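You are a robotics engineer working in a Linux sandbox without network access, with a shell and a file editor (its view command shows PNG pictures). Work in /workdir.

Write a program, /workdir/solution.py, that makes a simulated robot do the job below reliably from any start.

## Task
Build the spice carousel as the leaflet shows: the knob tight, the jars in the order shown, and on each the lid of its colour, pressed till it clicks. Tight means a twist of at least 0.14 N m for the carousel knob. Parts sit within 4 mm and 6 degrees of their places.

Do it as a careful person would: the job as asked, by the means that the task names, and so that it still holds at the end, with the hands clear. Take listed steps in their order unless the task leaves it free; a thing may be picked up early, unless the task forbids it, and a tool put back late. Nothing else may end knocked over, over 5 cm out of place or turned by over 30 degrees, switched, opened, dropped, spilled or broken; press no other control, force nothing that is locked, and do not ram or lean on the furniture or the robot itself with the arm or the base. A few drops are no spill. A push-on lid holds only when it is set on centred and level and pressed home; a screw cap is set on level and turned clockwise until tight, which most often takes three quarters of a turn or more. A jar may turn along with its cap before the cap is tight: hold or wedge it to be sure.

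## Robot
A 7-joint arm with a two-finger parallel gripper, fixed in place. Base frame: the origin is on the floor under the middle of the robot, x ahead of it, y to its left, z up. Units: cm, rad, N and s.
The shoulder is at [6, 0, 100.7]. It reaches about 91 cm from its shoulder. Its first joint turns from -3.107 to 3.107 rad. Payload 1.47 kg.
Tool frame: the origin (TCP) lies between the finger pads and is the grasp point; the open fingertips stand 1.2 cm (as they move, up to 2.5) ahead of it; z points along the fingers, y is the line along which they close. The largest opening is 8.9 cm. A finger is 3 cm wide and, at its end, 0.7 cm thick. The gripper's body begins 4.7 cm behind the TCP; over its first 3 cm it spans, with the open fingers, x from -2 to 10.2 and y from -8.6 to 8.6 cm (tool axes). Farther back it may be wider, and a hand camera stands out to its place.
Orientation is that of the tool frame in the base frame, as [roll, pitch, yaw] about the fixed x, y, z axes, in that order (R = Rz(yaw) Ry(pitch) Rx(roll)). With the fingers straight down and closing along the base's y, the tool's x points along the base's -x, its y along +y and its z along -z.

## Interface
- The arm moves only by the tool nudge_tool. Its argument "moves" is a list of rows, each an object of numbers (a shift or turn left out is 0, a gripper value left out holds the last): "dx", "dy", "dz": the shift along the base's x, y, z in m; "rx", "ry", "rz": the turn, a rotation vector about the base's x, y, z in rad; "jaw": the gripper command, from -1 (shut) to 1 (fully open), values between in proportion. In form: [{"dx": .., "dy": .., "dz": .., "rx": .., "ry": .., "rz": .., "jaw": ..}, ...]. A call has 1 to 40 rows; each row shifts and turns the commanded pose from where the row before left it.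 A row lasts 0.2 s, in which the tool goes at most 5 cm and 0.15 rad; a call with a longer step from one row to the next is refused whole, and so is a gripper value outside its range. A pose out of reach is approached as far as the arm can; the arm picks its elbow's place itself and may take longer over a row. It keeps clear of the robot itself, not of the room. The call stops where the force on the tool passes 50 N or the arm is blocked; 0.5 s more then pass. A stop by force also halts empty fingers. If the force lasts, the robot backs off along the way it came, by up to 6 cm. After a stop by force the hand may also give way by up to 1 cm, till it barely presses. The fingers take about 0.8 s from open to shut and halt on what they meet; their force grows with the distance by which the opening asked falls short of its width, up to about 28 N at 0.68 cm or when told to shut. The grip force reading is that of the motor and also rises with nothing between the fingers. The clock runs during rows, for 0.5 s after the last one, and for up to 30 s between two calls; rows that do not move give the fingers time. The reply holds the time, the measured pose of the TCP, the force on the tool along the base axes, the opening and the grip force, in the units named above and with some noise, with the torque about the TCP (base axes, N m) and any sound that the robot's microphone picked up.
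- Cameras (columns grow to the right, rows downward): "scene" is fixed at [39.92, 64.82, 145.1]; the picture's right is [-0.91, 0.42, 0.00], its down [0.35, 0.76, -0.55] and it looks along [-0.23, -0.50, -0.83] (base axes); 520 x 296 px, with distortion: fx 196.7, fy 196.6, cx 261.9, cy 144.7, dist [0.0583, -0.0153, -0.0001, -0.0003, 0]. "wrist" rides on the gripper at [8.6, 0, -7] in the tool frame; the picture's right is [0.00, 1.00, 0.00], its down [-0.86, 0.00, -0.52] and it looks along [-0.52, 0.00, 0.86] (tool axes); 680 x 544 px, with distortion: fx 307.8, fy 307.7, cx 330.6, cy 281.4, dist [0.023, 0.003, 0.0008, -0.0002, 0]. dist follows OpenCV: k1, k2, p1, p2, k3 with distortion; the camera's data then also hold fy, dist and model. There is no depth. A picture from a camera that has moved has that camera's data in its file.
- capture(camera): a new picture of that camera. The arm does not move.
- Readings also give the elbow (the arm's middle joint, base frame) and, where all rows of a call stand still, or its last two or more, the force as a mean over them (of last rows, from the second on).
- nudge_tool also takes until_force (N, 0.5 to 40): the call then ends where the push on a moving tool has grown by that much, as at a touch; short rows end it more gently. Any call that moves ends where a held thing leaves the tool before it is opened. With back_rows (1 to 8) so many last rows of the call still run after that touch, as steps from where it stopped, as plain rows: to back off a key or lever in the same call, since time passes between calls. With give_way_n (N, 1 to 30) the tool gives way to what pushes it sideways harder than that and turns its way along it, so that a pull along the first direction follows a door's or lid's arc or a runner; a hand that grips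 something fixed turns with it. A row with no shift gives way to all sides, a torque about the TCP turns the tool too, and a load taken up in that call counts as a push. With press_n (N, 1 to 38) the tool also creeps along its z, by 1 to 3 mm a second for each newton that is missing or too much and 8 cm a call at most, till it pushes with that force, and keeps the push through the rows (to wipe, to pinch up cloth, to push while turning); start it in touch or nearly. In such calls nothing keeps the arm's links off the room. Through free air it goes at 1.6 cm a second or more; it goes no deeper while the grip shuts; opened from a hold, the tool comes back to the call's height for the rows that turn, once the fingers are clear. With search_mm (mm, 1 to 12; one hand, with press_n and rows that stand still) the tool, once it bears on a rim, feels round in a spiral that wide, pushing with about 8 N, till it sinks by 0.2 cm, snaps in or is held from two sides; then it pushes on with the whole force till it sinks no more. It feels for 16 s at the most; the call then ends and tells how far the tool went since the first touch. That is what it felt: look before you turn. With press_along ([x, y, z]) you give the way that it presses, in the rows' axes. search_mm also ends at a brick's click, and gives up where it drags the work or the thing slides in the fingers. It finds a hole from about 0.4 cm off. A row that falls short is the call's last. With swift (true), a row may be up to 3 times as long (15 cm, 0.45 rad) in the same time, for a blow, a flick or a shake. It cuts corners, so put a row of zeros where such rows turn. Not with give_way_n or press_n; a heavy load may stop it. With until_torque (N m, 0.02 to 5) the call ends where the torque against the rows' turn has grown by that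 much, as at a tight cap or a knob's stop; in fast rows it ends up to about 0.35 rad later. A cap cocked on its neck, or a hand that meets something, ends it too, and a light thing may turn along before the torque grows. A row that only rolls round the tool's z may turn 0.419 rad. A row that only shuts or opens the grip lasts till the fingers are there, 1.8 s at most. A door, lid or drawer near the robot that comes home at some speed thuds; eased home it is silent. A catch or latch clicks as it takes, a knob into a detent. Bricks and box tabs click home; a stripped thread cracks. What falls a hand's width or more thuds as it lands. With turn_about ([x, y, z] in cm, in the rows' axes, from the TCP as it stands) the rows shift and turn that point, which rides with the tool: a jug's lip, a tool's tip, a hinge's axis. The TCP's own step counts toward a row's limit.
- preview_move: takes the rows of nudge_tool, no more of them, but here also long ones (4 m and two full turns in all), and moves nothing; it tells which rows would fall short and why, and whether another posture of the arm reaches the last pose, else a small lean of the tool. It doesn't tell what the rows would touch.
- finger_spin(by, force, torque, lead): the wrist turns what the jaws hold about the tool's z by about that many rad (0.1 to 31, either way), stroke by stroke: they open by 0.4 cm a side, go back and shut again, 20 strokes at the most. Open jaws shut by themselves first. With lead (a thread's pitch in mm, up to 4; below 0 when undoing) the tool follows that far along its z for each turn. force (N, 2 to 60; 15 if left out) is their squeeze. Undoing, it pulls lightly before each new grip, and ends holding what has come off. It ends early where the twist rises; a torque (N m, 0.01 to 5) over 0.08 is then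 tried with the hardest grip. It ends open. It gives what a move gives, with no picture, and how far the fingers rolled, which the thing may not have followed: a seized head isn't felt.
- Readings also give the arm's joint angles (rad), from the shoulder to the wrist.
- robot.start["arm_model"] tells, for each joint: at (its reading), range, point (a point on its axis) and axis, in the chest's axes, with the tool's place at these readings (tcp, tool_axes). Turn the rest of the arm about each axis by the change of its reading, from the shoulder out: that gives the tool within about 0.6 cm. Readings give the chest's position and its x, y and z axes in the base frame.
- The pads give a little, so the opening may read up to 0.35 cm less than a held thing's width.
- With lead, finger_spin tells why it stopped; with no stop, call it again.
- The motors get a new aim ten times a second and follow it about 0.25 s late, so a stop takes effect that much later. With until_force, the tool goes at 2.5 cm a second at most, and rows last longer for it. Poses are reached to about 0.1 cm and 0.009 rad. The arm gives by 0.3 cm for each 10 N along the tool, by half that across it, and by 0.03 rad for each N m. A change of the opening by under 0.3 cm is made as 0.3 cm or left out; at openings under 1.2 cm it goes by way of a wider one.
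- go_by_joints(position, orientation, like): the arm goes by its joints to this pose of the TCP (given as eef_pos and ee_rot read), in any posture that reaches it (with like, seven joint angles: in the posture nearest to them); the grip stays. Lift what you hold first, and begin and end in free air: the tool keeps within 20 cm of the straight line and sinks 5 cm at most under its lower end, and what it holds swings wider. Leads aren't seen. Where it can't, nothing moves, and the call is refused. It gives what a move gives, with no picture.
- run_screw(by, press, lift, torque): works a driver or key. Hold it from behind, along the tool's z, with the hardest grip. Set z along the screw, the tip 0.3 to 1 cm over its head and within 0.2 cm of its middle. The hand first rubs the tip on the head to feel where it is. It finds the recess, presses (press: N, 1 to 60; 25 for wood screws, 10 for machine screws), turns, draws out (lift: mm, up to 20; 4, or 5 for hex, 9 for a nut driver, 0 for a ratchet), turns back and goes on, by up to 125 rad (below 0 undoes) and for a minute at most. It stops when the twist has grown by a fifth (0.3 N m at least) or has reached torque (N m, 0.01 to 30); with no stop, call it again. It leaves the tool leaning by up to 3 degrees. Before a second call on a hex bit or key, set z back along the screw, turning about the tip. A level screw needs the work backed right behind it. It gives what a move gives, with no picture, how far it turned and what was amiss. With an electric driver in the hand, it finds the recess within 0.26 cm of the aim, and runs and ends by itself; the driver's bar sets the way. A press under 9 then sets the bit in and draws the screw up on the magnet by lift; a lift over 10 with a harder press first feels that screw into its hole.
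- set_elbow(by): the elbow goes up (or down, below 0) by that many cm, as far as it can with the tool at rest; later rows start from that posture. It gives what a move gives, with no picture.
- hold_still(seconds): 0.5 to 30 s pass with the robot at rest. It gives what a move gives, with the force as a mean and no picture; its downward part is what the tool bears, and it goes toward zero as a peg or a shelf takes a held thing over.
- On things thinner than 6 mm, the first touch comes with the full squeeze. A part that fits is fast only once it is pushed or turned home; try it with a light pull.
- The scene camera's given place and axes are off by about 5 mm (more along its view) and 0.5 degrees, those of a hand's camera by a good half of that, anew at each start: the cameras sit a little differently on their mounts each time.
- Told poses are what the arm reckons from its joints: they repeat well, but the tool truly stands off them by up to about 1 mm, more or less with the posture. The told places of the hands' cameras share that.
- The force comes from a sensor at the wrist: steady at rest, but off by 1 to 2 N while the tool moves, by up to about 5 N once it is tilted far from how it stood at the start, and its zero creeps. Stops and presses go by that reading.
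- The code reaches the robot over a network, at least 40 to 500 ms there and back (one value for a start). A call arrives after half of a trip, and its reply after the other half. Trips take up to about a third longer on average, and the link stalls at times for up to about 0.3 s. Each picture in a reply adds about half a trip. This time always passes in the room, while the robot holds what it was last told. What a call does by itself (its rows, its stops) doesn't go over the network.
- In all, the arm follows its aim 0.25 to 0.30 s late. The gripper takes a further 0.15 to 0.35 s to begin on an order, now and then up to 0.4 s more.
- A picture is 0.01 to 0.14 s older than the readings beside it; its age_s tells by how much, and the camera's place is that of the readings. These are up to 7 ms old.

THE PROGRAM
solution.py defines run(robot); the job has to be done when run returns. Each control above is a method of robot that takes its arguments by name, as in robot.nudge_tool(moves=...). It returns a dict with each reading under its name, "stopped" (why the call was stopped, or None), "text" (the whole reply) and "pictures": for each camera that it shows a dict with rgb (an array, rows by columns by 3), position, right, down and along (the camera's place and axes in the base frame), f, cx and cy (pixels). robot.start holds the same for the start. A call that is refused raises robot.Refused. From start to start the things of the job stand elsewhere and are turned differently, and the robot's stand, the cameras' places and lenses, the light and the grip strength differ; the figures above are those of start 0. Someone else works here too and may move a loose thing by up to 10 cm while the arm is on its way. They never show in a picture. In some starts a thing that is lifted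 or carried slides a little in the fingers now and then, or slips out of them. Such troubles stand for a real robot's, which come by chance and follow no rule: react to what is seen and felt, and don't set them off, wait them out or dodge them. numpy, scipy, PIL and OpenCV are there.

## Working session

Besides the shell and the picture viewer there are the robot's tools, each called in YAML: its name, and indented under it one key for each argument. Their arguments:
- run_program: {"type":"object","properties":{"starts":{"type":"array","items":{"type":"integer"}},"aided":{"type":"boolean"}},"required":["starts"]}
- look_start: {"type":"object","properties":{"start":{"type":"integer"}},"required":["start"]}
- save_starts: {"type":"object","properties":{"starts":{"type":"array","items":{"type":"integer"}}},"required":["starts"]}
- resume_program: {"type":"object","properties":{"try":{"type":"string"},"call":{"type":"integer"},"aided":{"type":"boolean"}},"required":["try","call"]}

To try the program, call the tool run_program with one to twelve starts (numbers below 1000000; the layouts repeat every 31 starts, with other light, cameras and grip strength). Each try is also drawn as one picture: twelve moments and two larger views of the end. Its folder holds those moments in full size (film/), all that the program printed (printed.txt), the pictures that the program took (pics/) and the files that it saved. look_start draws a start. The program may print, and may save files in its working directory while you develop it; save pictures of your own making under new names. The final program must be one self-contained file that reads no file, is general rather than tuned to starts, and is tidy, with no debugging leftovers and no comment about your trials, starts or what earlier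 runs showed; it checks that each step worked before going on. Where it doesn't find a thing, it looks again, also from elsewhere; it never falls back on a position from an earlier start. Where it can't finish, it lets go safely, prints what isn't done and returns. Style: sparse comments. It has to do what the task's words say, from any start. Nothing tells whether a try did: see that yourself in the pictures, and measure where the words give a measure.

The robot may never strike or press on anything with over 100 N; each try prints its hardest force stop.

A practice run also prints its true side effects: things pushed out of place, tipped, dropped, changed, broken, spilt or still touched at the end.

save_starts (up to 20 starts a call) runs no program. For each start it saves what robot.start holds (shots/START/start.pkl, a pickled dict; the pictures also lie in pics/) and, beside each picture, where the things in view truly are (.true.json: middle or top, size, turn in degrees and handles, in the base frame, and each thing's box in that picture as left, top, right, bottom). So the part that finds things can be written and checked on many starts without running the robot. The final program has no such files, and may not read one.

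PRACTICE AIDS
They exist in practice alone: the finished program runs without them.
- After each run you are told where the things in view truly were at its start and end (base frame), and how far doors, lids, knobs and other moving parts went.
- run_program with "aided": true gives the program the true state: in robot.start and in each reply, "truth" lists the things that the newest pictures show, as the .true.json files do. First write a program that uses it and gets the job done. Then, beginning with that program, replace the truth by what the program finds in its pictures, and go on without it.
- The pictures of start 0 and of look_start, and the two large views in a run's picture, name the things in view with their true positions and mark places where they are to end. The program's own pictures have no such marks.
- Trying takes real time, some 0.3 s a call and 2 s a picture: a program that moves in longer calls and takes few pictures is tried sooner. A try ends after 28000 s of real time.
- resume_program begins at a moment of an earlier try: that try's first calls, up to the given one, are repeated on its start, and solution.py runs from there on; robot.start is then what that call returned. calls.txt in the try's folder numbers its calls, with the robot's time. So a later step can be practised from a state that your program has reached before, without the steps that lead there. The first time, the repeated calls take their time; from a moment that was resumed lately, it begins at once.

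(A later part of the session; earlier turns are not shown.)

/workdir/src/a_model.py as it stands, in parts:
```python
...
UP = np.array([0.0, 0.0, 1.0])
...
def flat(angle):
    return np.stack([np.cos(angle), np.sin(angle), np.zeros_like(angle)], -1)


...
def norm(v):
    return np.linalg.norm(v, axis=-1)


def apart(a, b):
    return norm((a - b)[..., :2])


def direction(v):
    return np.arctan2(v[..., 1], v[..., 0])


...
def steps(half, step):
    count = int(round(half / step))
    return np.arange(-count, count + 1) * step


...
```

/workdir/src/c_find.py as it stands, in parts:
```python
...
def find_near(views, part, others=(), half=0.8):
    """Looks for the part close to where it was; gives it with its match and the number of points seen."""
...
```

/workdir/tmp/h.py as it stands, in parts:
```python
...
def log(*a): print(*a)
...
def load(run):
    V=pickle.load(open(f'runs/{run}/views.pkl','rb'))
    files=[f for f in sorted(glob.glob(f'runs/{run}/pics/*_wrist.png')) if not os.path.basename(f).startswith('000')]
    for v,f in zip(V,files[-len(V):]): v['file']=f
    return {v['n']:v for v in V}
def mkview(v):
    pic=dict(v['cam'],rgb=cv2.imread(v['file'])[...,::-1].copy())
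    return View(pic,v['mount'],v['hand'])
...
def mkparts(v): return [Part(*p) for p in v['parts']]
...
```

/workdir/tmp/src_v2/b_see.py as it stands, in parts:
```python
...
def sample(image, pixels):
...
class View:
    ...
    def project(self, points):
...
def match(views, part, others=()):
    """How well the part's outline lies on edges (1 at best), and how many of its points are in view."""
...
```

View /workdir/tmp/m.png

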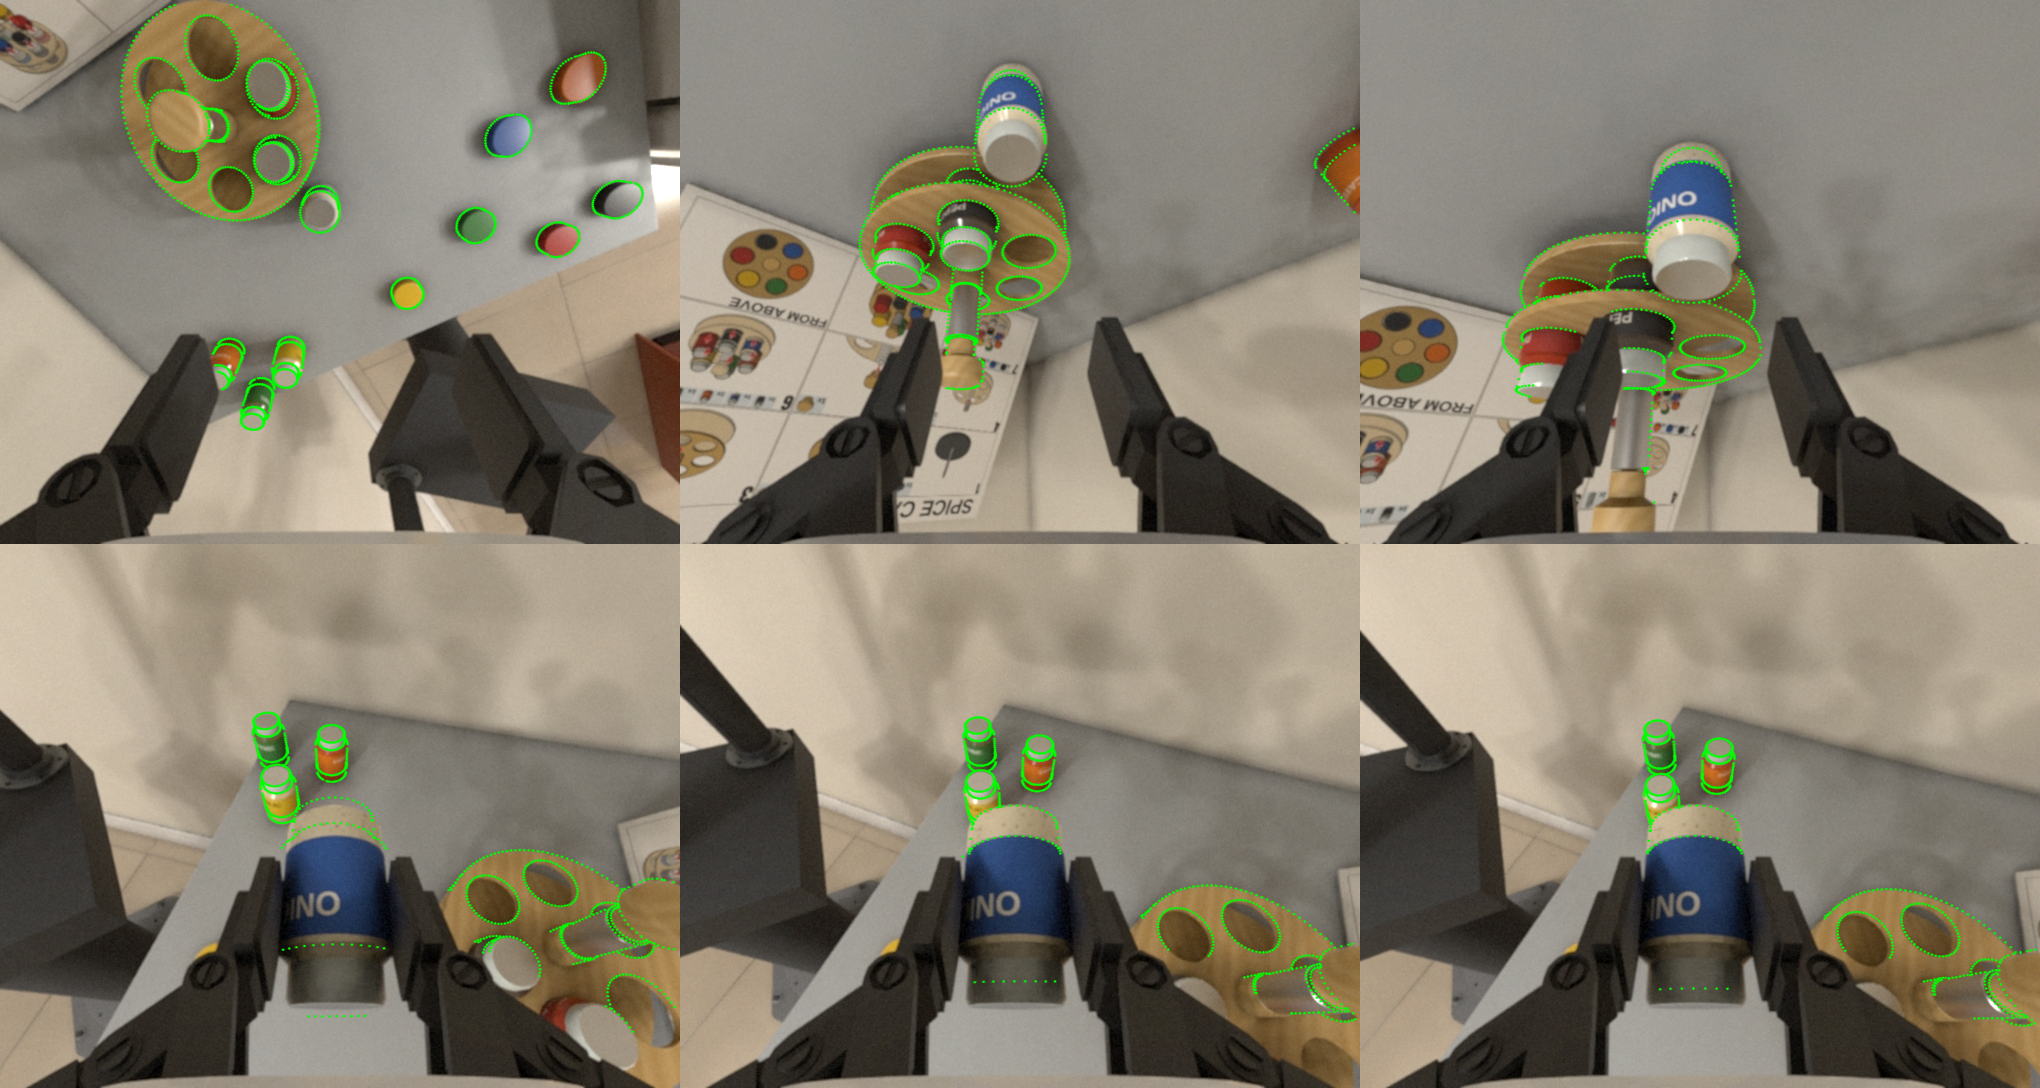

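```bash
cd /workdir; cat > tmp/t17.py <<'EOF'
exec(open('tmp/h.py').read())
# colour gradient along the jar's side, from close-up pick views
prof={}
for run in ('023_start1','023_start4','023_start6','023_start12'):
    V=load(run)
    for n,v in V.items():
        if v['held'] or v['table'] is None: continue
        P=mkparts(v); js=[p for p in P if p.kind=='jar' and p.foot[2]<75 and apart(p.foot,v['hand'][0])<3]
        if not js: continue
        view=mkview(v); p,s,c=find_near([view],js[0],P,0.3)
        a=direction(view.eye-p.foot)+steps(0.5,0.05); z=np.arange(0,5.6,0.05)
        pts=p.foot+2.1*flat(a)[None]+z[:,None,None]*UP
        col=np.median(sample(view.smooth,view.project(pts)),1); g=norm(np.diff(np.log(col+0.05),axis=0)); zz=z[1:]-0.025
        lo=zz[(g*(zz>1)*(zz<2.2)).argmax()]; hi=zz[(g*(zz>4.4)*(zz<5.3)).argmax()]
        prof.setdefault(p.colour,[]).append((lo,hi))
for k in prof: print(k,np.median(prof[k],0),np.std(prof[k],0),len(prof[k]))
EOF
python tmp/t17.py; cat runs/023*/log.txt runs/019*/log.txt | grep -E '^[0-9]+ seated' | python -c "
import sys,re,collections,numpy as np
R=collections.defaultdict(list)
for l in sys.stdin:
    m=re.match(r'\d+ seated ([a-z ]+) \[(.*)\] (\S+) (\d+) colour (\S+)',l); o=np.hypot(*map(float,m[2].split()))
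    R[m[1] if 'jar' not in m[1] else 'jar'].append((float(m[3]),float(m[5]),round(o,2),int(m[4])))
for k,v in R.items(): print(k,len(v),sorted(v,key=lambda x:x[0]-0.6*x[1]*('lid' in k)-0.3*x[2])[:7])
" | sed 's/np.float64//g'
```

```text
black [1.58 5.  ] [0.06 0.23] 8
blue [1.6  5.05] [0.11 0.09] 8
orange [1.7  4.82] [0.13 0.28] 8
green [1.63 4.67] [0.11 0.29] 8
yellow [1.63 5.03] [0.11 0.15] 8
red [1.53 4.78] [0.2  0.36] 8
turntable 20 [(0.01, 0.8, (0.29), 815), (0.04, 0.73, (0.19), 801), (0.63, 0.02, (0.04), 153), (0.64, 0.03, (0.03), 156), (0.66, 0.02, (0.01), 158), (0.68, 0.01, (0.01), 157), (0.7, 0.03, (0.01), 158)]
ring 38 [(0.11, 0.02, (0.35), 2008), (0.13, 0.02, (0.13), 2013), (0.11, 0.02, (0.04), 2010), (0.42, 0.05, (0.02), 1159), (0.42, 0.06, (0.01), 1154), (0.45, 0.04, (0.01), 1153), (0.47, 0.04, (0.01), 1170)]
sleeve 19 [(0.1, 0.3, (0.12), 392), (0.36, 0.3, (0.13), 93), (0.42, 0.3, (0.13), 94), (0.4, 0.3, (0.0), 96), (0.45, 0.3, (0.1), 99), (0.47, 0.3, (0.1), 97), (0.47, 0.3, (0.09), 97)]
knob 38 [(0.11, 0.04, (0.25), 248), (0.09, 0.03, (0.14), 231), (0.15, 0.03, (0.27), 223), (0.34, 0.05, (0.03), 61), (0.41, 0.03, (0.19), 64), (0.39, 0.03, (0.03), 62), (0.45, 0.03, (0.14), 62)]
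jar 107 [(0.11, 1.54, (0.14), 795), (0.15, 1.54, (0.1), 413), (0.15, 0.54, (0.08), 388), (0.38, 0.26, (0.03), 89), (0.41, 0.12, (0.08), 89), (0.41, 0.69, (0.03), 91), (0.43, 0.06, (0.06), 92)]
black lid 36 [(0.21, 0.5, (0.4), 181), (0.31, 0.51, (0.52), 216), (0.28, 0.22, (0.12), 57), (0.31, 0.25, (0.07), 228), (0.34, 0.27, (0.01), 219), (0.4, 0.24, (0.09), 57), (0.45, 0.34, (0.03), 215)]
blue lid 33 [(0.52, 0.03, (0.04), 172), (0.53, 0.05, (0.01), 57), (0.53, 0.03, (0.01), 57), (0.59, 0.03, (0.08), 210), (0.68, 0.04, (0.36), 57), (0.6, 0.04, (0.05), 211), (0.59, 0.03, (0.01), 57)]
orange lid 33 [(0.49, 0.1, (0.01), 170), (0.5, 0.06, (0.04), 183), (0.61, 0.09, (0.01), 189), (0.63, 0.11, (0.02), 228), (0.62, 0.08, (0.01), 228), (0.64, 0.08, (0.01), 228), (0.65, 0.08, (0.03), 196)]
green lid 33 [(0.43, 0.07, (0.02), 175), (0.46, 0.08, (0.03), 213), (0.48, 0.1, (0.01), 174), (0.51, 0.05, (0.01), 227), (0.54, 0.06, (0.04), 56), (0.55, 0.07, (0.03), 227), (0.56, 0.09, (0.01), 204)]
yellow lid 33 [(0.58, 0.03, (0.04), 227), (0.59, 0.03, (0.05), 228), (0.59, 0.03, (0.01), 218), (0.6, 0.02, (0.03), 212), (0.6, 0.02, (0.01), 215), (0.62, 0.02, (0.02), 223), (0.63, 0.02, (0.02), 223)]
red lid 35 [(0.26, 0.49, (0.43), 196), (0.44, 0.08, (0.02), 190), (0.48, 0.11, (0.04), 176), (0.46, 0.05, (0.01), 57), (0.52, 0.09, (0.01), 227), (0.54, 0.09, (0.01), 228), (0.53, 0.06, (0.02), 57)]
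```

```bash
cd /workdir && wc -l src/*.py && cat mk.sh && cat src/a_model.py src/b_see.py
```

```text
  239 src/a_model.py
  194 src/b_see.py
  284 src/c_find.py
  259 src/d_arm.py
  703 src/e_job.py
   31 src/z_dev.py
 1710 total
#!/bin/bash
cd /workdir
if [ "$1" = final ]; then cat src/[a-e]_*.py | grep -v '#DEV' > solution.py; else cat src/[a-e]_*.py src/z_dev.py > solution.py; fi
python -m py_compile solution.py && wc -l solution.py
"""Builds the spice carousel that the leaflet shows. Lengths are in cm, angles in rad."""
import functools

import cv2
import numpy as np
from scipy.optimize import linear_sum_assignment
from scipy.spatial.transform import Rotation

TABLE = 74.0
UP = np.array([0.0, 0.0, 1.0])
SHOULDER = np.array([6.0, 0.0, 100.7])
UPPER_ARM, FOREARM, WRIST_OFFSET, HAND_LENGTH = 29.77, 35.12, 7.6, 24.68
OPEN = 8.89
MAX_STRETCH, MAX_ROLL, MAX_BASE_DISTANCE = 64.3, 2.7, 68.6
HEADINGS = np.arange(48) * np.pi / 24
TILTS = np.arange(-14, 11) * 0.05
# Tilts from which a quarter turn of the hand leads to another tilt that clears the table.
TIPPING = (-1.12, -1.04, -0.96, 0.45, 0.53, 0.61)
# Views of the table: the camera's heading from straight outward, the hand's tilt and its height.
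SURVEYS = (
    ((-0.5, 0.0, 45), (-1.57, -0.15, 38), (np.pi, -0.25, 42), (1.57, -0.15, 38)),
    ((0.6, 0.0, 40), (2.4, -0.1, 32), (-2.4, -0.1, 32), (-0.9, 0.05, 34)),
)

# Every part is a body of revolution: (radius, height) corners from its foot up.
PROFILES = {
    'base': [(6.9, 0), (7.0, 0.2), (7.0, 1.5), (6.75, 1.8), (0.5, 1.8), (0.5, 13.5), (0.38, 13.5), (0.38, 14.7)],
    'turntable': [(9.1, 0), (9.1, 0.8), (1.4, 0.8), (1.4, 4.0)],
    'ring': [(9.1, 0), (9.1, 0.6), (1.3, 0.6), (1.3, 3.0)],
    'sleeve': [(1.2, 0), (1.2, 4.6)],
    'knob': [(1.05, 0), (1.05, 1.1), (1.8, 1.7), (1.8, 2.85), (1.55, 3.2)],
    'jar': [(1.95, 0), (2.1, 0.2), (2.1, 5.3), (1.7, 5.8), (1.66, 7.0)],
    'lid': [(2.1, 0), (2.1, 1.55), (2.0, 1.7)],
}
# Circles that show even where they are no part of the outline.
CREASES = {
    'turntable': [(0.57, 4.0), (1.4, 4.0)],
    'ring': [(0.57, 3.0), (1.3, 3.0)],
    'sleeve': [(0.57, 4.6), (1.2, 4.6)],
    'knob': [(0.4, 0), (1.05, 0)],
    'jar': [(1.66, 7.0), (1.7, 5.8), (2.1, 1.55)],
}
# The circles by which a part is first picked out from above.
TOPS = {
    'base': [(6.92, 1.6)],
    'turntable': [(9.1, 0.6)],
    'ring': [(9.1, 0.5)],
    'sleeve': [(0.57, 4.6), (1.2, 4.6)],
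    'knob': [(1.8, 2.3)],
    'jar': [(1.66, 7.0)],
    'lid': [(2.08, 1.5)],
}
LARGE = ('base', 'turntable', 'ring')
HOLE_RADIUS, HOLE_CIRCLE = 2.25, 5.9
# Height of each part's foot in the finished carousel.
SEATS = {'base': 0.0, 'turntable': 1.8, 'ring': 5.8, 'sleeve': 8.8, 'knob': 13.5, 'jar': 2.6, 'lid': 8.4}
POST_TOP = 14.7
# Height of the foot at which a part first meets its seat's rim, and at which it rests before being fastened.
ENTRIES = {'turntable': 14.7, 'ring': 14.7, 'sleeve': 14.7, 'knob': 14.7, 'jar': 6.4, 'lid': 9.6}
RESTS = {**SEATS, 'knob': 14.25, 'lid': 8.6}
# Radius at the grip, least height of the fingertips over the foot, and handiest tilt.
GRIPS = {
    'turntable': (1.4, 1.15, -0.55), 'ring': (1.3, 0.9, -0.45), 'sleeve': (1.2, 2.0, 0.0),
    'knob': (1.8, 1.4, 0.0), 'jar': (1.7, 5.85, 0.0), 'lid': (2.1, 0.3, 0.0),
}
# How much wider than a part the fingers open on the table and in the carousel.
WIDE, NARROW = 1.6, 0.7
ATTEMPTS = 8
KNOB_TORQUE, KNOB_LEAD, KNOB_LEAST_TURN = 0.2, 1.25, 25
COLOURS = ('red', 'orange', 'yellow', 'green', 'blue', 'black')
SHADES = {
    'red': (1.3, 0.45, 0.43), 'orange': (1.7, 0.85, 0.4), 'yellow': (1.5, 1.17, 0.33), 'green': (0.5, 0.9, 0.5),
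    'blue': (0.5, 0.72, 1.3), 'black': (0.4, 0.4, 0.4), 'bamboo': (1.5, 1.15, 0.72), 'steel': (1.0, 1.0, 1.0),
}
# Where a part's colour is read: radii and heights.
SWATCHES = {
    'base': ([3, 5], [1.8]), 'turntable': ([5.9], [0.8]), 'ring': ([2.8, 8.6], [0.6]), 'sleeve': ([0.2], [4.6]),
    'knob': ([0.5, 1.1], [3.2]), 'jar': ([2.1], [1.9, 2.4, 4.1, 4.6]), 'lid': ([0.6, 1.3], [1.7]),
}
SHEET_WIDTH, SHEET_HEIGHT, SHEET_LEAN = 42.0, 29.7, 0.455


class Trouble(Exception):
    """A step went wrong in a way that a fresh look and another attempt may mend."""


def turn(axis, angle):
    return Rotation.from_rotvec(np.multiply.outer(angle, np.asarray(axis, float))).as_matrix()


def flat(angle):
    return np.stack([np.cos(angle), np.sin(angle), np.zeros_like(angle)], -1)


def wrap(angle):
    return (angle + np.pi) % (2 * np.pi) - np.pi


def norm(v):
    return np.linalg.norm(v, axis=-1)


def apart(a, b):
    return norm((a - b)[..., :2])


def direction(v):
    return np.arctan2(v[..., 1], v[..., 0])


def azimuth(p):
    return direction(p - SHOULDER)


def steps(half, step):
    count = int(round(half / step))
    return np.arange(-count, count + 1) * step


def grid(*axes):
    return np.stack(np.meshgrid(*axes, indexing='ij'), -1).reshape(-1, len(axes))


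class Part:
    def __init__(self, kind, foot, axes=None, colour=None):
        self.kind, self.colour = kind, colour
        self.foot = np.array(foot, float)
        self.axes = np.eye(3) if axes is None else axes
        self.profile = np.array(PROFILES[kind], float)
        self.radius, self.height = self.profile.max(0)
        self.name = f'{colour} {kind}' if colour else kind
        self.axis = self.axes[:, 2]
        self.middle = self.foot + self.axis * self.height / 2
        self.upright, self.lying = bool(self.axis[2] > 0.7), bool(abs(self.axis[2]) <= 0.7)
        self.extent = np.hypot(self.radius, self.lying * self.height / 2)
        self.shade = colour or {'base': 'black', 'sleeve': 'steel' if self.lying else 'black'}.get(kind, 'bamboo')

    def at(self, foot, axes=None):
        return Part(self.kind, foot, self.axes if axes is None else axes, self.colour)

    def moved(self, x, y, spin):
        """The part shifted level and turned about the vertical through its middle."""
        spin = turn(UP, spin)
        return self.at(self.middle + [x, y, 0] + spin @ (self.foot - self.middle), spin @ self.axes)

    def flipped(self):
        return self.at(self.foot + self.height * self.axis, self.axes * [1, -1, -1])

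    def resting(self, spot):
        """The part at rest on this spot of the table, in the posture nearest to its present one."""
        axis = self.axis * ([1, 1, 0] if self.lying else UP)
        axes = Rotation.align_vectors([axis], [self.axis])[0].as_matrix() @ self.axes
        middle = np.r_[spot[:2], TABLE + (self.radius if self.lying else self.height / 2)]
        return self.at(middle - axes[:, 2] * self.height / 2, axes)

    def local(self, points):
        return (points - self.foot) @ self.axes

    def holes(self):
        return self.foot + HOLE_CIRCLE * flat(np.arange(6) * np.pi / 3) @ self.axes.T

    def drums(self):
        """The part as a stack of cylinders (radius, bottom, top)."""
        return [(min(a[0], b[0]), a[1], b[1]) for a, b in zip(self.profile, self.profile[1:]) if b[1] > a[1]]

    def columns(self):
        """Upright cylinders (place, radius, top) that stand in for the part as an obstacle."""
        if self.upright:
            return [(self.foot, radius, self.foot[2] + top) for radius, _, top in self.drums()]
        reach = max(self.height / 2 - self.radius / 2, 0)
        top = self.middle[2] + (self.radius if self.lying else self.height / 2)
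        return [(self.middle + share * reach * self.axis, self.radius, top) for share in (-1, 0, 1)]

    def hides(self, points, eye):
        start = self.local(points)
        ray = self.local(eye) - start
        rise = np.where(np.abs(ray[:, 2]) < 1e-6, 1e-6, ray[:, 2])
        nearest = -(start[:, :2] * ray[:, :2]).sum(1) / np.maximum((ray[:, :2] ** 2).sum(1), 1e-9)
        hidden = np.zeros(len(points), bool)
        for radius, bottom, top in self.drums():
            ends = np.sort([(bottom + 0.03 - start[:, 2]) / rise, (top - 0.03 - start[:, 2]) / rise], 0).clip(0, 1)
            closest = start + ray * nearest.clip(*ends)[:, None]
            hidden |= (ends[1] > ends[0]) & (norm(closest[:, :2]) < radius - 0.04)
        return hidden

    def outline(self, eye):
        """Points and directions, in the part's own frame, of the edges that face the eye."""
        eye = self.local(eye)
        chain = np.vstack([[0, 0], self.profile, [0, self.height]])
        runs = np.diff(chain, axis=0)
        normals = np.c_[runs[:, 1], -runs[:, 0]]
        points, directions = [], []

        def circle(radius, height, centre=0, between=None):
            angles = np.linspace(0, 2 * np.pi, int(24 + 12 * radius), endpoint=False)
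            if between is not None:
                sight = np.c_[flat(angles) @ eye - radius, np.full(len(angles), eye[2] - height)]
                angles = angles[(sight @ between[0] > 0) != (sight @ between[1] > 0)]
            points.append(centre + radius * flat(angles) + height * UP)
            directions.append(flat(angles + np.pi / 2))

        creases = CREASES.get(self.kind, [])
        for radius, height in creases:
            circle(radius, height)
        if self.kind == 'ring':
            for angle in np.arange(6) * np.pi / 3:
                circle(HOLE_RADIUS, self.profile[1, 1], HOLE_CIRCLE * flat(angle))
        for i, (radius, height) in enumerate(self.profile):
            if (radius, height) not in creases and runs[i + 1] @ normals[i] < 0:
                circle(radius, height, between=normals[i:i + 2])
            run, normal = runs[i + 1], normals[i + 1]
            if run[1] < 0.3:
                continue
            cosine = (radius - normal[1] / normal[0] * (eye[2] - height)) / max(norm(eye[:2]), 1e-6)
            if abs(cosine) < 0.9:
                for side in (-1, 1):
                    outward = flat(np.arctan2(eye[1], eye[0]) + side * np.arccos(cosine))
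                    line = run[0] * outward + run[1] * UP
                    shares = np.linspace(0.15, 0.85, min(int(1 + 2 * norm(line)), 10))
                    points.append(radius * outward + height * UP + shares[:, None] * line)
                    directions.append(np.tile(line / norm(line), (len(shares), 1)))
        return np.vstack(points), np.vstack(directions)


def fingertip(width):
    """How far the fingertips stand ahead of the TCP at this opening."""
    return np.sqrt(5.5 ** 2 - (3.547 - (OPEN - width) / 2) ** 2) - 3.004


def hand_boxes(width):
    """Fingers and gripper body as (x, y, z) ranges in the tool frame."""
    tip, half = fingertip(width), width / 2
    finger = [((half, half + 0.8), (tip - 1.7, tip)),
              ((half, half + 1.35), (tip - 4.4, tip - 1.7)),
              ((0.6 * half, half + 2.5), (tip - 5.4, tip - 4.4)),
              ((0.4 * half, half + 3.5), (tip - 6.1, tip - 5.4)),
              ((0, min(half + 4.6, 8.6)), (-8.0, tip - 6.1))]
    boxes = [((-1.5, 1.5), (side * y[0], side * y[1]), z) for side in (-1, 1) for y, z in finger]
    return boxes + [((-2.1, 2.1), (-5.2, 5.2), (-8.3, -4.7))]


def edge_field(image, softness):
    """Per pixel, the doubled direction of its edge as a vector, of length near 1 on the crest of a sharp edge."""
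    sharp = cv2.GaussianBlur(image, (0, 0), 0.8) - 0.7 * cv2.GaussianBlur(image, (0, 0), 4)
    gx, gy = (cv2.Sobel(sharp, cv2.CV_32F, *order, scale=0.125) for order in ((1, 0), (0, 1)))
    power = (gx * gx + gy * gy).sum(2)
    scale = 0.5 * power + 0.5 * cv2.dilate(power, np.ones((5, 5))) + softness ** 2
    return np.dstack([(gx * gx - gy * gy).sum(2) / scale, 2 * (gx * gy).sum(2) / scale])


def sample(image, pixels):
    spots = pixels.astype(np.float32).reshape(-1, 2)
    padded = np.vstack([spots, np.zeros((-len(spots) % 1024, 2), np.float32)]).reshape(-1, 1024, 2)
    if not len(padded):
        return np.zeros(pixels.shape[:-1] + image.shape[2:], np.float32)
    values = cv2.remap(image, padded, None, cv2.INTER_LINEAR)
    return values.reshape(-1, *image.shape[2:])[:len(spots)].reshape(pixels.shape[:-1] + image.shape[2:])


class View:
    """One picture, with the means to compare parts against it."""

    def __init__(self, picture, mount=np.zeros(6), hand=None):
        rgb = picture['rgb'].astype(np.float32)
        self.image = rgb / np.median(rgb)
        self.smooth = cv2.GaussianBlur(self.image, (0, 0), 0.7)
        grain = np.median(norm(np.diff(self.smooth, axis=0)))
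        self.softness = max(0.012, 1.5 * grain)
        self.field = edge_field(self.image, self.softness)
        self.focal = np.array([picture['f'], picture.get('fy', picture['f'])])
        self.centre = np.array([picture['cx'], picture['cy']])
        self.distortion = picture.get('dist', np.zeros(5))
        left, _, right = np.linalg.svd([picture['right'], picture['down'], picture['along']])
        self.told = np.array(picture['position'], float), left @ right
        self.remount(mount)
        self.grey = None
        self.clear = np.zeros(rgb.shape[:2], np.float32)
        self.clear[4:-4, 4:-4] = 1
        if hand is not None:
            position, axes, width = hand
            for box in hand_boxes(width):
                corners = self.project(position + grid(*box) @ axes.T).clip(-3000, 3000)
                hull = cv2.convexHull(corners.astype(np.int32))
                cv2.fillConvexPoly(self.clear, hull, 0)
                cv2.polylines(self.clear, [hull], True, 0, 8)

    def remount(self, mount):
        """Applies a correction of the camera's seat: a shift and a turn in its own axes."""
        position, axes = self.told
        self.eye = position + mount[:3] @ axes
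        self.axes = Rotation.from_rotvec(mount[3:]).as_matrix() @ axes

    def project(self, points):
        seen = (points - self.eye) @ self.axes.T
        depth = np.maximum(seen[..., 2], 0.3)
        x, y = seen[..., 0] / depth, seen[..., 1] / depth
        k1, k2, p1, p2, k3 = self.distortion
        r = np.minimum(x * x + y * y, 3)
        gain = 1 + r * (k1 + r * (k2 + r * k3))
        bent = [x * gain + 2 * p1 * x * y + p2 * (r + 2 * x * x), y * gain + p1 * (r + 2 * y * y) + 2 * p2 * x * y]
        return np.stack(bent, -1) * self.focal + self.centre

    def shows(self, points, others=()):
        shown = (sample(self.clear, self.project(points)) > 0.9) & ((points - self.eye) @ self.axes[2] > 1)
        for other in others:
            shown &= ~other.hides(points, self.eye)
        return shown

    def across(self, points, directions):
        """Pixels of edge points, and the unit normals of the edge there."""
        pixels = self.project(points)
        along = self.project(points + 0.05 * directions) - pixels
        return pixels, along[..., ::-1] * [1, -1] / np.maximum(norm(along), 1e-9)[..., None]

    def agreement(self, points, directions):
        pixels, normal = self.across(points, directions)
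        field = sample(self.field, pixels)
        nx, ny = normal[..., 0], normal[..., 1]
        return field[..., 0] * (nx * nx - ny * ny) + field[..., 1] * 2 * nx * ny

    def edges(self, part, others=()):
        """The visible share of the part's outline, in the part's frame."""
        points, directions = part.outline(self.eye)
        others = [part] + [other for other in others if other.name != part.name]
        shown = self.shows(part.foot + points @ part.axes.T, others)
        return points[shown], directions[shown]

    def nearest_edges(self, points, directions, reach):
        pixels, normal = self.across(points, directions)
        offsets = steps(reach + 1.5, 0.5)
        line = pixels[:, None] + offsets[:, None] * normal[:, None]
        aside = (normal[:, ::-1] * [1, -1])[:, None]
        values = sum(sample(self.smooth, line + shift * aside) for shift in (-1.2, 0, 1.2)) / 3
        slope, offsets = norm(values[:, 4:] - values[:, :-4]) / 2, offsets[2:-2]
        inner = slope[:, 1:-1]
        peaks = (inner >= slope[:, :-2]) & (inner > slope[:, 2:]) & (inner > self.softness)
        merit = peaks * np.sqrt(inner) * np.exp(-0.5 * (offsets[1:-1] / reach) ** 2)
        rows, best = np.arange(len(slope)), merit.argmax(1) + 1
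        low, mid, high = (slope[rows, best + k] for k in (-1, 0, 1))
        offset = offsets[best] + 0.25 * (high - low) / np.maximum(2 * mid - low - high, 1e-6)
        return peaks.any(1), pixels + offset[:, None] * normal, normal

    def on_plane(self, points):
        """The picture laid on a grid of points: colours, edge field and where it is valid."""
        pixels = self.project(points)
        image = sample(self.image, pixels)
        valid = cv2.erode(sample(self.clear, pixels) * ((points - self.eye) @ self.axes[2] > 1), np.ones((5, 5)))
        valid = valid.astype(np.float32)
        return image, edge_field(image, self.softness) * valid[..., None], valid


def match(views, part, others=()):
    """How well the part's outline lies on edges (1 at best), and how many of its points are in view."""
    scores = []
    for view in views:
        points, directions = view.edges(part, others)
        scores.append(view.agreement(part.foot + points @ part.axes.T, directions @ part.axes.T))
    scores = np.concatenate(scores)
    return scores.sum() / max(len(scores), 1), len(scores)


def best_pose(views, part, feet, axes, others=()):
    """Of many poses near the part's own, the index of the one whose outline fits best."""
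    total = np.zeros(len(feet))
    for view in views:
        points, directions = view.edges(part, others)
        points, directions = (rows[::1 + len(rows) // 150] @ np.swapaxes(axes, -1, -2) for rows in (points, directions))
        total += view.agreement(feet[:, None] + points, directions).sum(-1)
    return total.argmax()


def fit(views, build, spread, others=(), reaches=(4, 2.5, 1.5), start=None):
    """Finds the numbers x, of about the given spread, at which the outlines of the parts build(x) lie on edges."""
    spread = np.asarray(spread, float)
    x = np.zeros(len(spread)) if start is None else np.array(start, float)
    for reach in reaches:
        parts, found = build(x), []
        for view in views:
            outlines = [view.edges(part, list(others) + parts) for part in parts]
            owner = np.repeat(np.arange(len(parts)), [len(points) for points, _ in outlines])
            points = np.vstack([points for points, _ in outlines])
            placed = np.vstack([part.foot + p @ part.axes.T for part, (p, _) in zip(parts, outlines)])
            directions = np.vstack([d @ part.axes.T for part, (_, d) in zip(parts, outlines)])
            good, pixels, normals = view.nearest_edges(placed, directions, reach)
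            found.append((view, owner[good], points[good], pixels[good], normals[good]))

        def misses(y):
            posed = build(y)
            feet, axes = np.array([p.foot for p in posed]), np.array([p.axes for p in posed])
            return np.concatenate([
                ((view.project(feet[own] + np.einsum('nij,nj->ni', axes[own], points)) - pixels) * normals).sum(1)
                for view, own, points, pixels, normals in found])

        miss = misses(x)
        slopes = np.stack([(misses(x + 0.01 * nudge) - miss) / 0.01 for nudge in np.diag(spread)], 1)
        step = np.zeros(len(x))
        for _ in range(8):
            weighted = slopes.T / (1 + ((miss + slopes @ step) / (0.3 * reach)) ** 2)
            step = -np.linalg.solve(weighted @ slopes + np.eye(len(x)), weighted @ miss + x / spread)
        x = x + step * spread
    build(x)
    return x


def plane_grid(middle, half, step, first=(1, 0, 0), second=(0, 1, 0)):
    along = steps(half, step)
    return middle + along[None, :, None] * np.array(first) + along[:, None, None] * np.array(second)


def circle_map(views, plane, circles):
    """For each point of the grid, how clearly the views show these circles (radius, height) about it."""
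    step = norm(plane[0, 1] - plane[0, 0])
    total = weight = 0
    for height in {height for _, height in circles}:
        laid = [view.on_plane(plane + height * UP) for view in views]
        field, valid = sum(layer[1] for layer in laid), sum(layer[2] for layer in laid)
        for radius in [radius for radius, level in circles if level == height]:
            x, y = np.meshgrid(*[steps(radius + 3 * step, step)] * 2)
            band = np.exp(-0.5 * ((np.hypot(x, y) - radius) / (0.7 * step)) ** 2)
            band, angle = band / band.sum(), 2 * np.arctan2(y, x)
            for channel, wave in enumerate((np.cos(angle), np.sin(angle))):
                total = total + cv2.filter2D(field[..., channel], -1, band * wave, borderType=cv2.BORDER_CONSTANT)
            weight = weight + cv2.filter2D(valid, -1, band, borderType=cv2.BORDER_CONSTANT)
    return total / (weight + 0.4 * len(circles))


def peaks(scores, plane, count, spacing):
    scores, found = scores.copy(), []
    for _ in range(count):
        index = np.unravel_index(scores.argmax(), scores.shape)
        found.append(plane[index])
        scores[norm(plane - plane[index]) < spacing] = -1
    return found
```

```bash
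cd /workdir && cat src/c_find.py
```

```text
def tint(rgb):
    """Colour without brightness, as two opponent numbers."""
    r, g, b = np.moveaxis(np.log(rgb + 0.15 * np.mean(rgb, -1, keepdims=True) + 1e-6), -1, 0)
    return np.stack([r - g, (r + g) / 2 - b], -1)


def colour_cost(rgb, name):
    """How unlike the named colour this one is; the grey of the table is (1, 1, 1)."""
    seen, known = tint(rgb), tint(np.array(SHADES[name]))
    cost = norm(seen / (norm(seen)[..., None] + 0.25) - known / (norm(known) + 0.25))
    darker = 0.65 - rgb.mean(-1)
    return cost + np.maximum({'black': -darker, 'steel': darker + 0.2}.get(name, 0), 0)


def find_discs(views):
    """The middle between the two bamboo discs, and how sure the less clear one is."""
    plane = plane_grid(np.array([45.0, 20.0, TABLE]), 75, 0.45)
    warmth = seen = 0
    for view in views:
        image, _, valid = view.on_plane(plane)
        warmth = warmth + valid * (tint(image)[..., 1] - np.median(tint(view.image)[..., 1]) > 0.25)
        seen = seen + valid
    warmth = cv2.blur(warmth / (seen + 0.1), (27, 27))
    scores = circle_map(views, plane, TOPS['turntable']) * np.minimum(2.5 * warmth, 1)
    discs = np.array(peaks(scores, plane, 2, 17))
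    sure = np.array([scores[apart(plane, disc) < 0.1].max() for disc in discs])
    return (discs.mean(0) if sure[1] > 0.2 else discs[0]), sure


class Table:
    """The free area of the table top: a wall on its left, a low cabinet on its right, the leaflet behind."""

    def __init__(self, views, middle):
        step = 0.2
        offsets = steps(64, step)
        laid = [view.on_plane(plane_grid(middle, 64, step)) for view in views]
        lengthwise, crosswise = np.abs(offsets + 5) < 22, np.abs(offsets) < 25

        def turned(image, angle):
            centre = (len(image) - 1) / 2
            spin = cv2.getRotationMatrix2D((centre, centre), np.degrees(angle), 1)
            return cv2.warpAffine(image, spin, image.shape[:2])

        def crossing(field, angle):
            return turned(field, angle) @ np.array([np.cos(2 * angle), np.sin(2 * angle)], np.float32)

        def straightness(angle):
            edges = crossing(joint, angle)
            return (edges[:, lengthwise].mean(1).clip(max=0) ** 4).sum() + (edges[crosswise].mean(0).clip(0) ** 4).sum()

        joint = sum(field for _, field, _ in laid)
        angle = max(azimuth(middle) + steps(0.75, 0.008), key=straightness)
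        self.origin, self.axes = middle, turn(UP, angle)

        # Only a line that lies on the table top is in the same place in every view.
        sides = []
        for _, field, valid in laid:
            seen = turned(valid, angle)[:, lengthwise].mean(1)
            line = -crossing(field, angle)[:, lengthwise].mean(1) / (seen + 0.1)
            sides.append(np.where(seen > 0.35, np.convolve(line, [0.2] * 5, 'same'), np.inf))
        sides = np.sort(sides, 0)
        sides = np.where(np.isfinite(sides[1]), sides[0], 0)
        self.left, self.right = (offsets[(sides * (side * offsets > 22)).argmax()] for side in (1, -1))
        edges = crossing(joint, angle)
        self.front = offsets[(edges[crosswise].mean(0) * (offsets < -12) * (offsets > -48)).argmax()]

        weight = sum(valid for _, _, valid in laid) + 1e-3
        light = turned(sum(image.min(2) * valid for image, _, valid in laid) / weight, angle)
        light = np.log(light + 0.1)
        rise = np.clip(np.roll(light, -3, 1) - np.roll(light, 3, 1), 0, 0.3) * edges.clip(0, 1)
        rise = cv2.blur(cv2.dilate(rise, np.ones((1, 5))), (3, int(SHEET_WIDTH / step)))
        rise[:, offsets < 0] = rise[(offsets > self.left) | (offsets < self.right)] = 0
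        row, column = np.unravel_index(rise.argmax(), rise.shape)
        self.back, self.sheet = offsets[column], offsets[row]

    def local(self, points):
        return (points - self.origin) @ self.axes

    def room(self, points):
        """How far inside the free area these points lie."""
        ahead, aside, _ = np.moveaxis(self.local(points), -1, 0)
        sheet = np.maximum(self.back - ahead, np.abs(aside - self.sheet) - SHEET_WIDTH / 2)
        return np.min([self.left - aside, aside - self.right, ahead - self.front, self.back + 18 - ahead, sheet], 0)

    def clearance(self, points):
        ahead, aside, height = np.moveaxis(self.local(points), -1, 0)
        sheet = np.max([(self.back - ahead) * np.cos(SHEET_LEAN) + height * np.sin(SHEET_LEAN),
                        np.abs(aside - self.sheet) - SHEET_WIDTH / 2,
                        height - SHEET_HEIGHT * np.cos(SHEET_LEAN)], 0)
        cabinet = np.maximum(aside - self.right + 1.5, height - 12)
        return np.min([self.left - aside, cabinet, sheet - 0.9], 0)

    def sheet_plane(self, step):
        upward = self.axes @ [np.sin(SHEET_LEAN), 0, np.cos(SHEET_LEAN)]
        middle = self.origin + self.axes @ [self.back, self.sheet, 0] + upward * SHEET_HEIGHT / 2
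        return plane_grid(middle, SHEET_WIDTH / 2 + 1, step, -self.axes[:, 1], upward)


def table_grey(view, table):
    if view.grey is None:
        spots = table.origin + grid(steps(40, 2), steps(45, 2), [0]) @ table.axes.T
        spots = spots[(table.room(spots) > 1) & view.shows(spots)]
        colours = sample(view.smooth, view.project(spots)) if len(spots) > 20 else view.smooth.reshape(-1, 3)
        warmth = tint(colours)[:, 1]
        view.grey = np.median(colours[warmth < np.percentile(warmth, 20) + 0.15], 0)
    return view.grey


def colour_of(views, part, table, others):
    """The colour of a jar's label, the sleeve's bore or any other part's top, against the grey of the table."""
    around = flat(np.linspace(0, 2 * np.pi, 36, endpoint=False))
    radii, heights = SWATCHES[part.kind]
    spots = np.vstack([radius * around + height * UP for radius, height in grid(radii, heights)])
    outward = spots * [1, 1, 0] / part.radius if part.kind == 'jar' else np.tile(UP, (len(spots), 1))
    spots, outward, colours = part.foot + spots @ part.axes.T, outward @ part.axes.T, []
    if not part.upright and part.kind != 'jar':
        spots, outward = part.middle + 0.6 * around, UP
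    others = [other for other in others if other.name != part.name]
    for view in views:
        sight = view.eye - spots
        shown = ((outward * sight).sum(1) / norm(sight) > 0.2) & view.shows(spots, others)
        colours.append(sample(view.smooth, view.project(spots[shown])) / table_grey(view, table))
    colours = np.vstack(colours)
    if len(colours) < 8:
        return None
    return np.median(colours[np.argsort(colours.min(1))[:len(colours) * 2 // 3]], 0)


def off_colour(rgb, part):
    return 0.3 if rgb is None else colour_cost(rgb, part.shade)


def read_order(views, table):
    """The colours on the leaflet's view from above, clockwise, or None if it cannot be read."""
    plane = table.sheet_plane(0.08)
    right, upward = (d / norm(d) for d in (plane[0, 1] - plane[0, 0], plane[1, 0] - plane[0, 0]))
    angles = -np.arange(60) * np.pi / 30
    around = np.cos(angles)[:, None] * right + np.sin(angles)[:, None] * upward
    readings = []
    for view in views:
        scores = sum(circle_map([view], plane, [(radius, 0)]) for radius in (3.45, 3.55)) / 2
        for middle in peaks(scores, plane, 3, 2):
            if not view.shows(middle + 3.2 * around).all():
                continue
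            paper = np.median(sample(view.smooth, view.project(middle + 4.0 * around)), 0)
            colours = sample(view.smooth, view.project(middle + 2.25 * around)) / paper
            costs = np.stack([colour_cost(colours, name) for name in COLOURS], 1)
            costs = sum(np.roll(costs, shift, 0) for shift in (-1, 0, 1)) / 3
            for phase in range(10):
                dots, names = linear_sum_assignment(costs[phase::10])
                order = [COLOURS[name] for name in names]
                readings.append((costs[phase::10][dots, names].mean(), order))
    cost, order = min(readings, default=(1, None))
    return order if cost < 0.2 else None


def find_near(views, part, others=(), half=0.8):
    """Looks for the part close to where it was; gives it with its match and the number of points seen."""
    shifts = grid(*[steps(half, max(0.06, half / 14))] * 2, [0])
    swing = np.pi / 6 if part.kind == 'ring' else 0.2 * part.lying
    for _ in range(2 if swing else 1):
        part = part.at(part.foot + shifts[best_pose(views, part, part.foot + shifts, part.axes, others)])
        if swing:
            turned = [part.moved(0, 0, spin) for spin in steps(swing, 0.015)]
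            feet, axes = np.array([p.foot for p in turned]), np.array([p.axes for p in turned])
            part = turned[best_pose(views, part, feet, axes, others)]
    part = part.moved(*fit(views, lambda x: [part.moved(*x)], (0.5, 0.5, 0.1 if swing else 1e-4), others))
    return (part, *match(views, part, others))


def find_standing(views, table, wanted, known):
    """Finds those of the wanted parts that stand on the table clear of the known ones."""
    plane = plane_grid(table.origin - 5 * table.axes[:, 0], 58, 0.16)
    room, found = table.room(plane), []
    for kinds in (LARGE, ('jar',), ('lid', 'knob', 'sleeve')):
        group, spots, others = [part for part in wanted if part.kind in kinds], [], known + found
        for kind in sorted({part.kind for part in group}):
            scores = circle_map(views, plane, TOPS[kind])
            radius = Part(kind, UP).radius
            scores[room < radius - 3] = -1
            for other in others:
                scores[apart(plane, other.foot) < other.radius + radius - 0.8] = -1
            for foot in peaks(scores, plane, sum(part.kind == kind for part in group) + (2 if radius > 5 else 7), 2):
                part, score, count = find_near(views, Part(kind, foot), others, 0.3)
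                if count > 20 and score > 0.17:
                    spots.append((part, score, colour_of(views, part, table, others)))
        if not spots:
            continue
        merit = np.array([[(score - 0.6 * off_colour(rgb, sought) + 0.1).clip(0) * (part.kind == sought.kind)
                           for sought in group] for part, score, rgb in spots])
        left, rows = merit.copy(), []
        while left.max() > 0.15:
            row, column = np.unravel_index(left.argmax(), left.shape)
            rows.append(row)
            part = spots[row][0]
            left[[apart(part.foot, spot.foot) < part.radius + spot.radius - 0.8 for spot, _, _ in spots]] = 0
            left[:, column] = 0
        for row, column in zip(*linear_sum_assignment(-merit[rows])):
            part = spots[rows[row]][0]
            if merit[rows[row], column] > 0:
                found.append(group[column].at(part.foot, part.axes))
    return found


def strange_spots(views, table, shade, known, count):
    """Places on the table that have this shade and that the known parts do not account for."""
    plane = plane_grid(table.origin, 58, 0.5)
    total = weight = 0
    for view in views:
        rays = (view.eye - plane) / (view.eye[2] - TABLE)
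        ground = plane - 1.5 * rays
        valid = (table.room(plane) > 0) & (table.room(ground) > -1) & (apart(plane, SHOULDER) < 92)
        for height in (5, 10, 15, 20, 25):
            valid &= table.clearance(ground + height * rays) > 1
        valid[valid] = view.shows(ground[valid], known)
        valid = cv2.erode(valid.astype(np.float32), np.ones((3, 3)))
        rgb = sample(view.smooth, view.project(ground)) / table_grey(view, table)
        light = rgb.mean(-1) * cv2.blur(valid, (25, 25)) / (cv2.blur(rgb.mean(-1) * valid, (25, 25)) + 1e-4)
        like = {'black': 0.75 - light, 'steel': light - 1.15}.get(shade, 0.5 - colour_cost(rgb, shade)).clip(0, 0.6)
        total, weight = total + cv2.blur(valid * like, (5, 5)), weight + cv2.blur(valid, (5, 5))
    if DEBUG is not None: DEBUG.append(total / (weight + 0.5))  #DEV
    return peaks(total / (weight + 0.5), plane, count, 3.5)


def postures(views, part, spot, others):
    """The best fits of the part near this spot: upright, upside down and lying on its side."""
    turns = [turn(UP, angle) @ turn((0, 1, 0), np.pi / 2) for angle in HEADINGS]
    shifts, lying = grid(*[steps(2, 0.2)] * 2, [0]), []
    for axes in turns:
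        guess = part.at(spot, axes).resting(spot)
        guess = guess.at(guess.foot + shifts[best_pose(views, guess, guess.foot + shifts, guess.axes, others)])
        lying.append((match(views, guess, others)[0], guess))
    guesses = [(guess, 0.4) for _, guess in sorted(lying, key=lambda option: -option[0])[:3]]
    standing = part.at(spot, np.eye(3)).resting(spot)
    guesses += [(standing, 2)] + [(standing.flipped(), 2)] * (part.kind in ('jar', 'knob'))
    return [find_near(views, guess, others, half) for guess, half in guesses]


def wrong_way_round(views, part, others):
    """Whether a lid faces the other way: its open end shows a light rim about a dark hollow."""
    circles = np.multiply.outer([1.4, 1.92], flat(HEADINGS)) @ part.axes.T
    others, evidence = [other for other in others if other.name != part.name], 0
    for view in views:
        side = np.sign((view.eye - part.middle) @ part.axis)
        face = part.middle + side * part.axis * part.height / 2
        shown = view.shows(face + circles[0], others) & view.shows(face + circles[1], others)
        if side * (view.eye - face) @ part.axis > 0.25 * norm(view.eye - face) and shown.sum() > 16:
            hollow, rim = np.log(sample(view.smooth, view.project(face + circles[:, shown])).mean(-1) + 0.01).mean(1)
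            evidence += side * (rim - hollow - 0.5)
            if part.kind == 'lid' and (rim - hollow > 0.25 or not part.upright): log('  face', part.name, side, rim - hollow)  #DEV
    return part.kind == 'lid' and evidence > 0


def find_fallen(views, table, part, known, hints, refuted):
    """Finds a small part that may have fallen over, most likely near the first hint; None if it is not seen."""
    options = []
    shade = 'steel' if part.kind == 'sleeve' else part.shade
    for spot in hints + strange_spots(views, table, shade, known, 6 if shade in ('black', 'steel') else 3):
        for guess, score, count in postures(views, part, spot, known):
            free = all(apart(guess.middle, other.middle) > other.radius + 0.8 for other in known)
            if free and count > 20 and score > 0.2:
                off = off_colour(colour_of(views, guess, table, known), guess)
                doubts = sum(norm(guess.middle - other.middle) < 1 and guess.axis @ other.axis > 0.9 for other in refuted)
                strayed = apart(guess.middle, hints[0]) if hints else 0
                options.append((score - 0.6 * off - 0.1 * doubts - 0.003 * strayed, guess))
                log('  option', guess.name, guess.middle, guess.axis, score, count, off)  #DEV
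    merit, best = max(options, key=lambda option: option[0], default=(0, None))
    if merit < 0.07:
        return None
    return best.flipped() if wrong_way_round(views, best, known) else best


def calibrate(views, parts):
    """Fits the hand camera's seat together with the places of all parts."""
    def build(x):
        for view in views:
            view.remount(x[:6])
        return [part.at(part.foot + [*x[7 + 2 * i:9 + 2 * i], 0], turn(UP, x[6] * (part.kind == 'ring')) @ part.axes)
                for i, part in enumerate(parts)]
    x = fit(views, build, [0.3] * 3 + [0.006] * 3 + [0.05] + [0.4] * 2 * len(parts), reaches=(5, 3.5, 2.5, 1.5, 1.5))
    return x[:6], build(x)
DEBUG=None  #DEV
```

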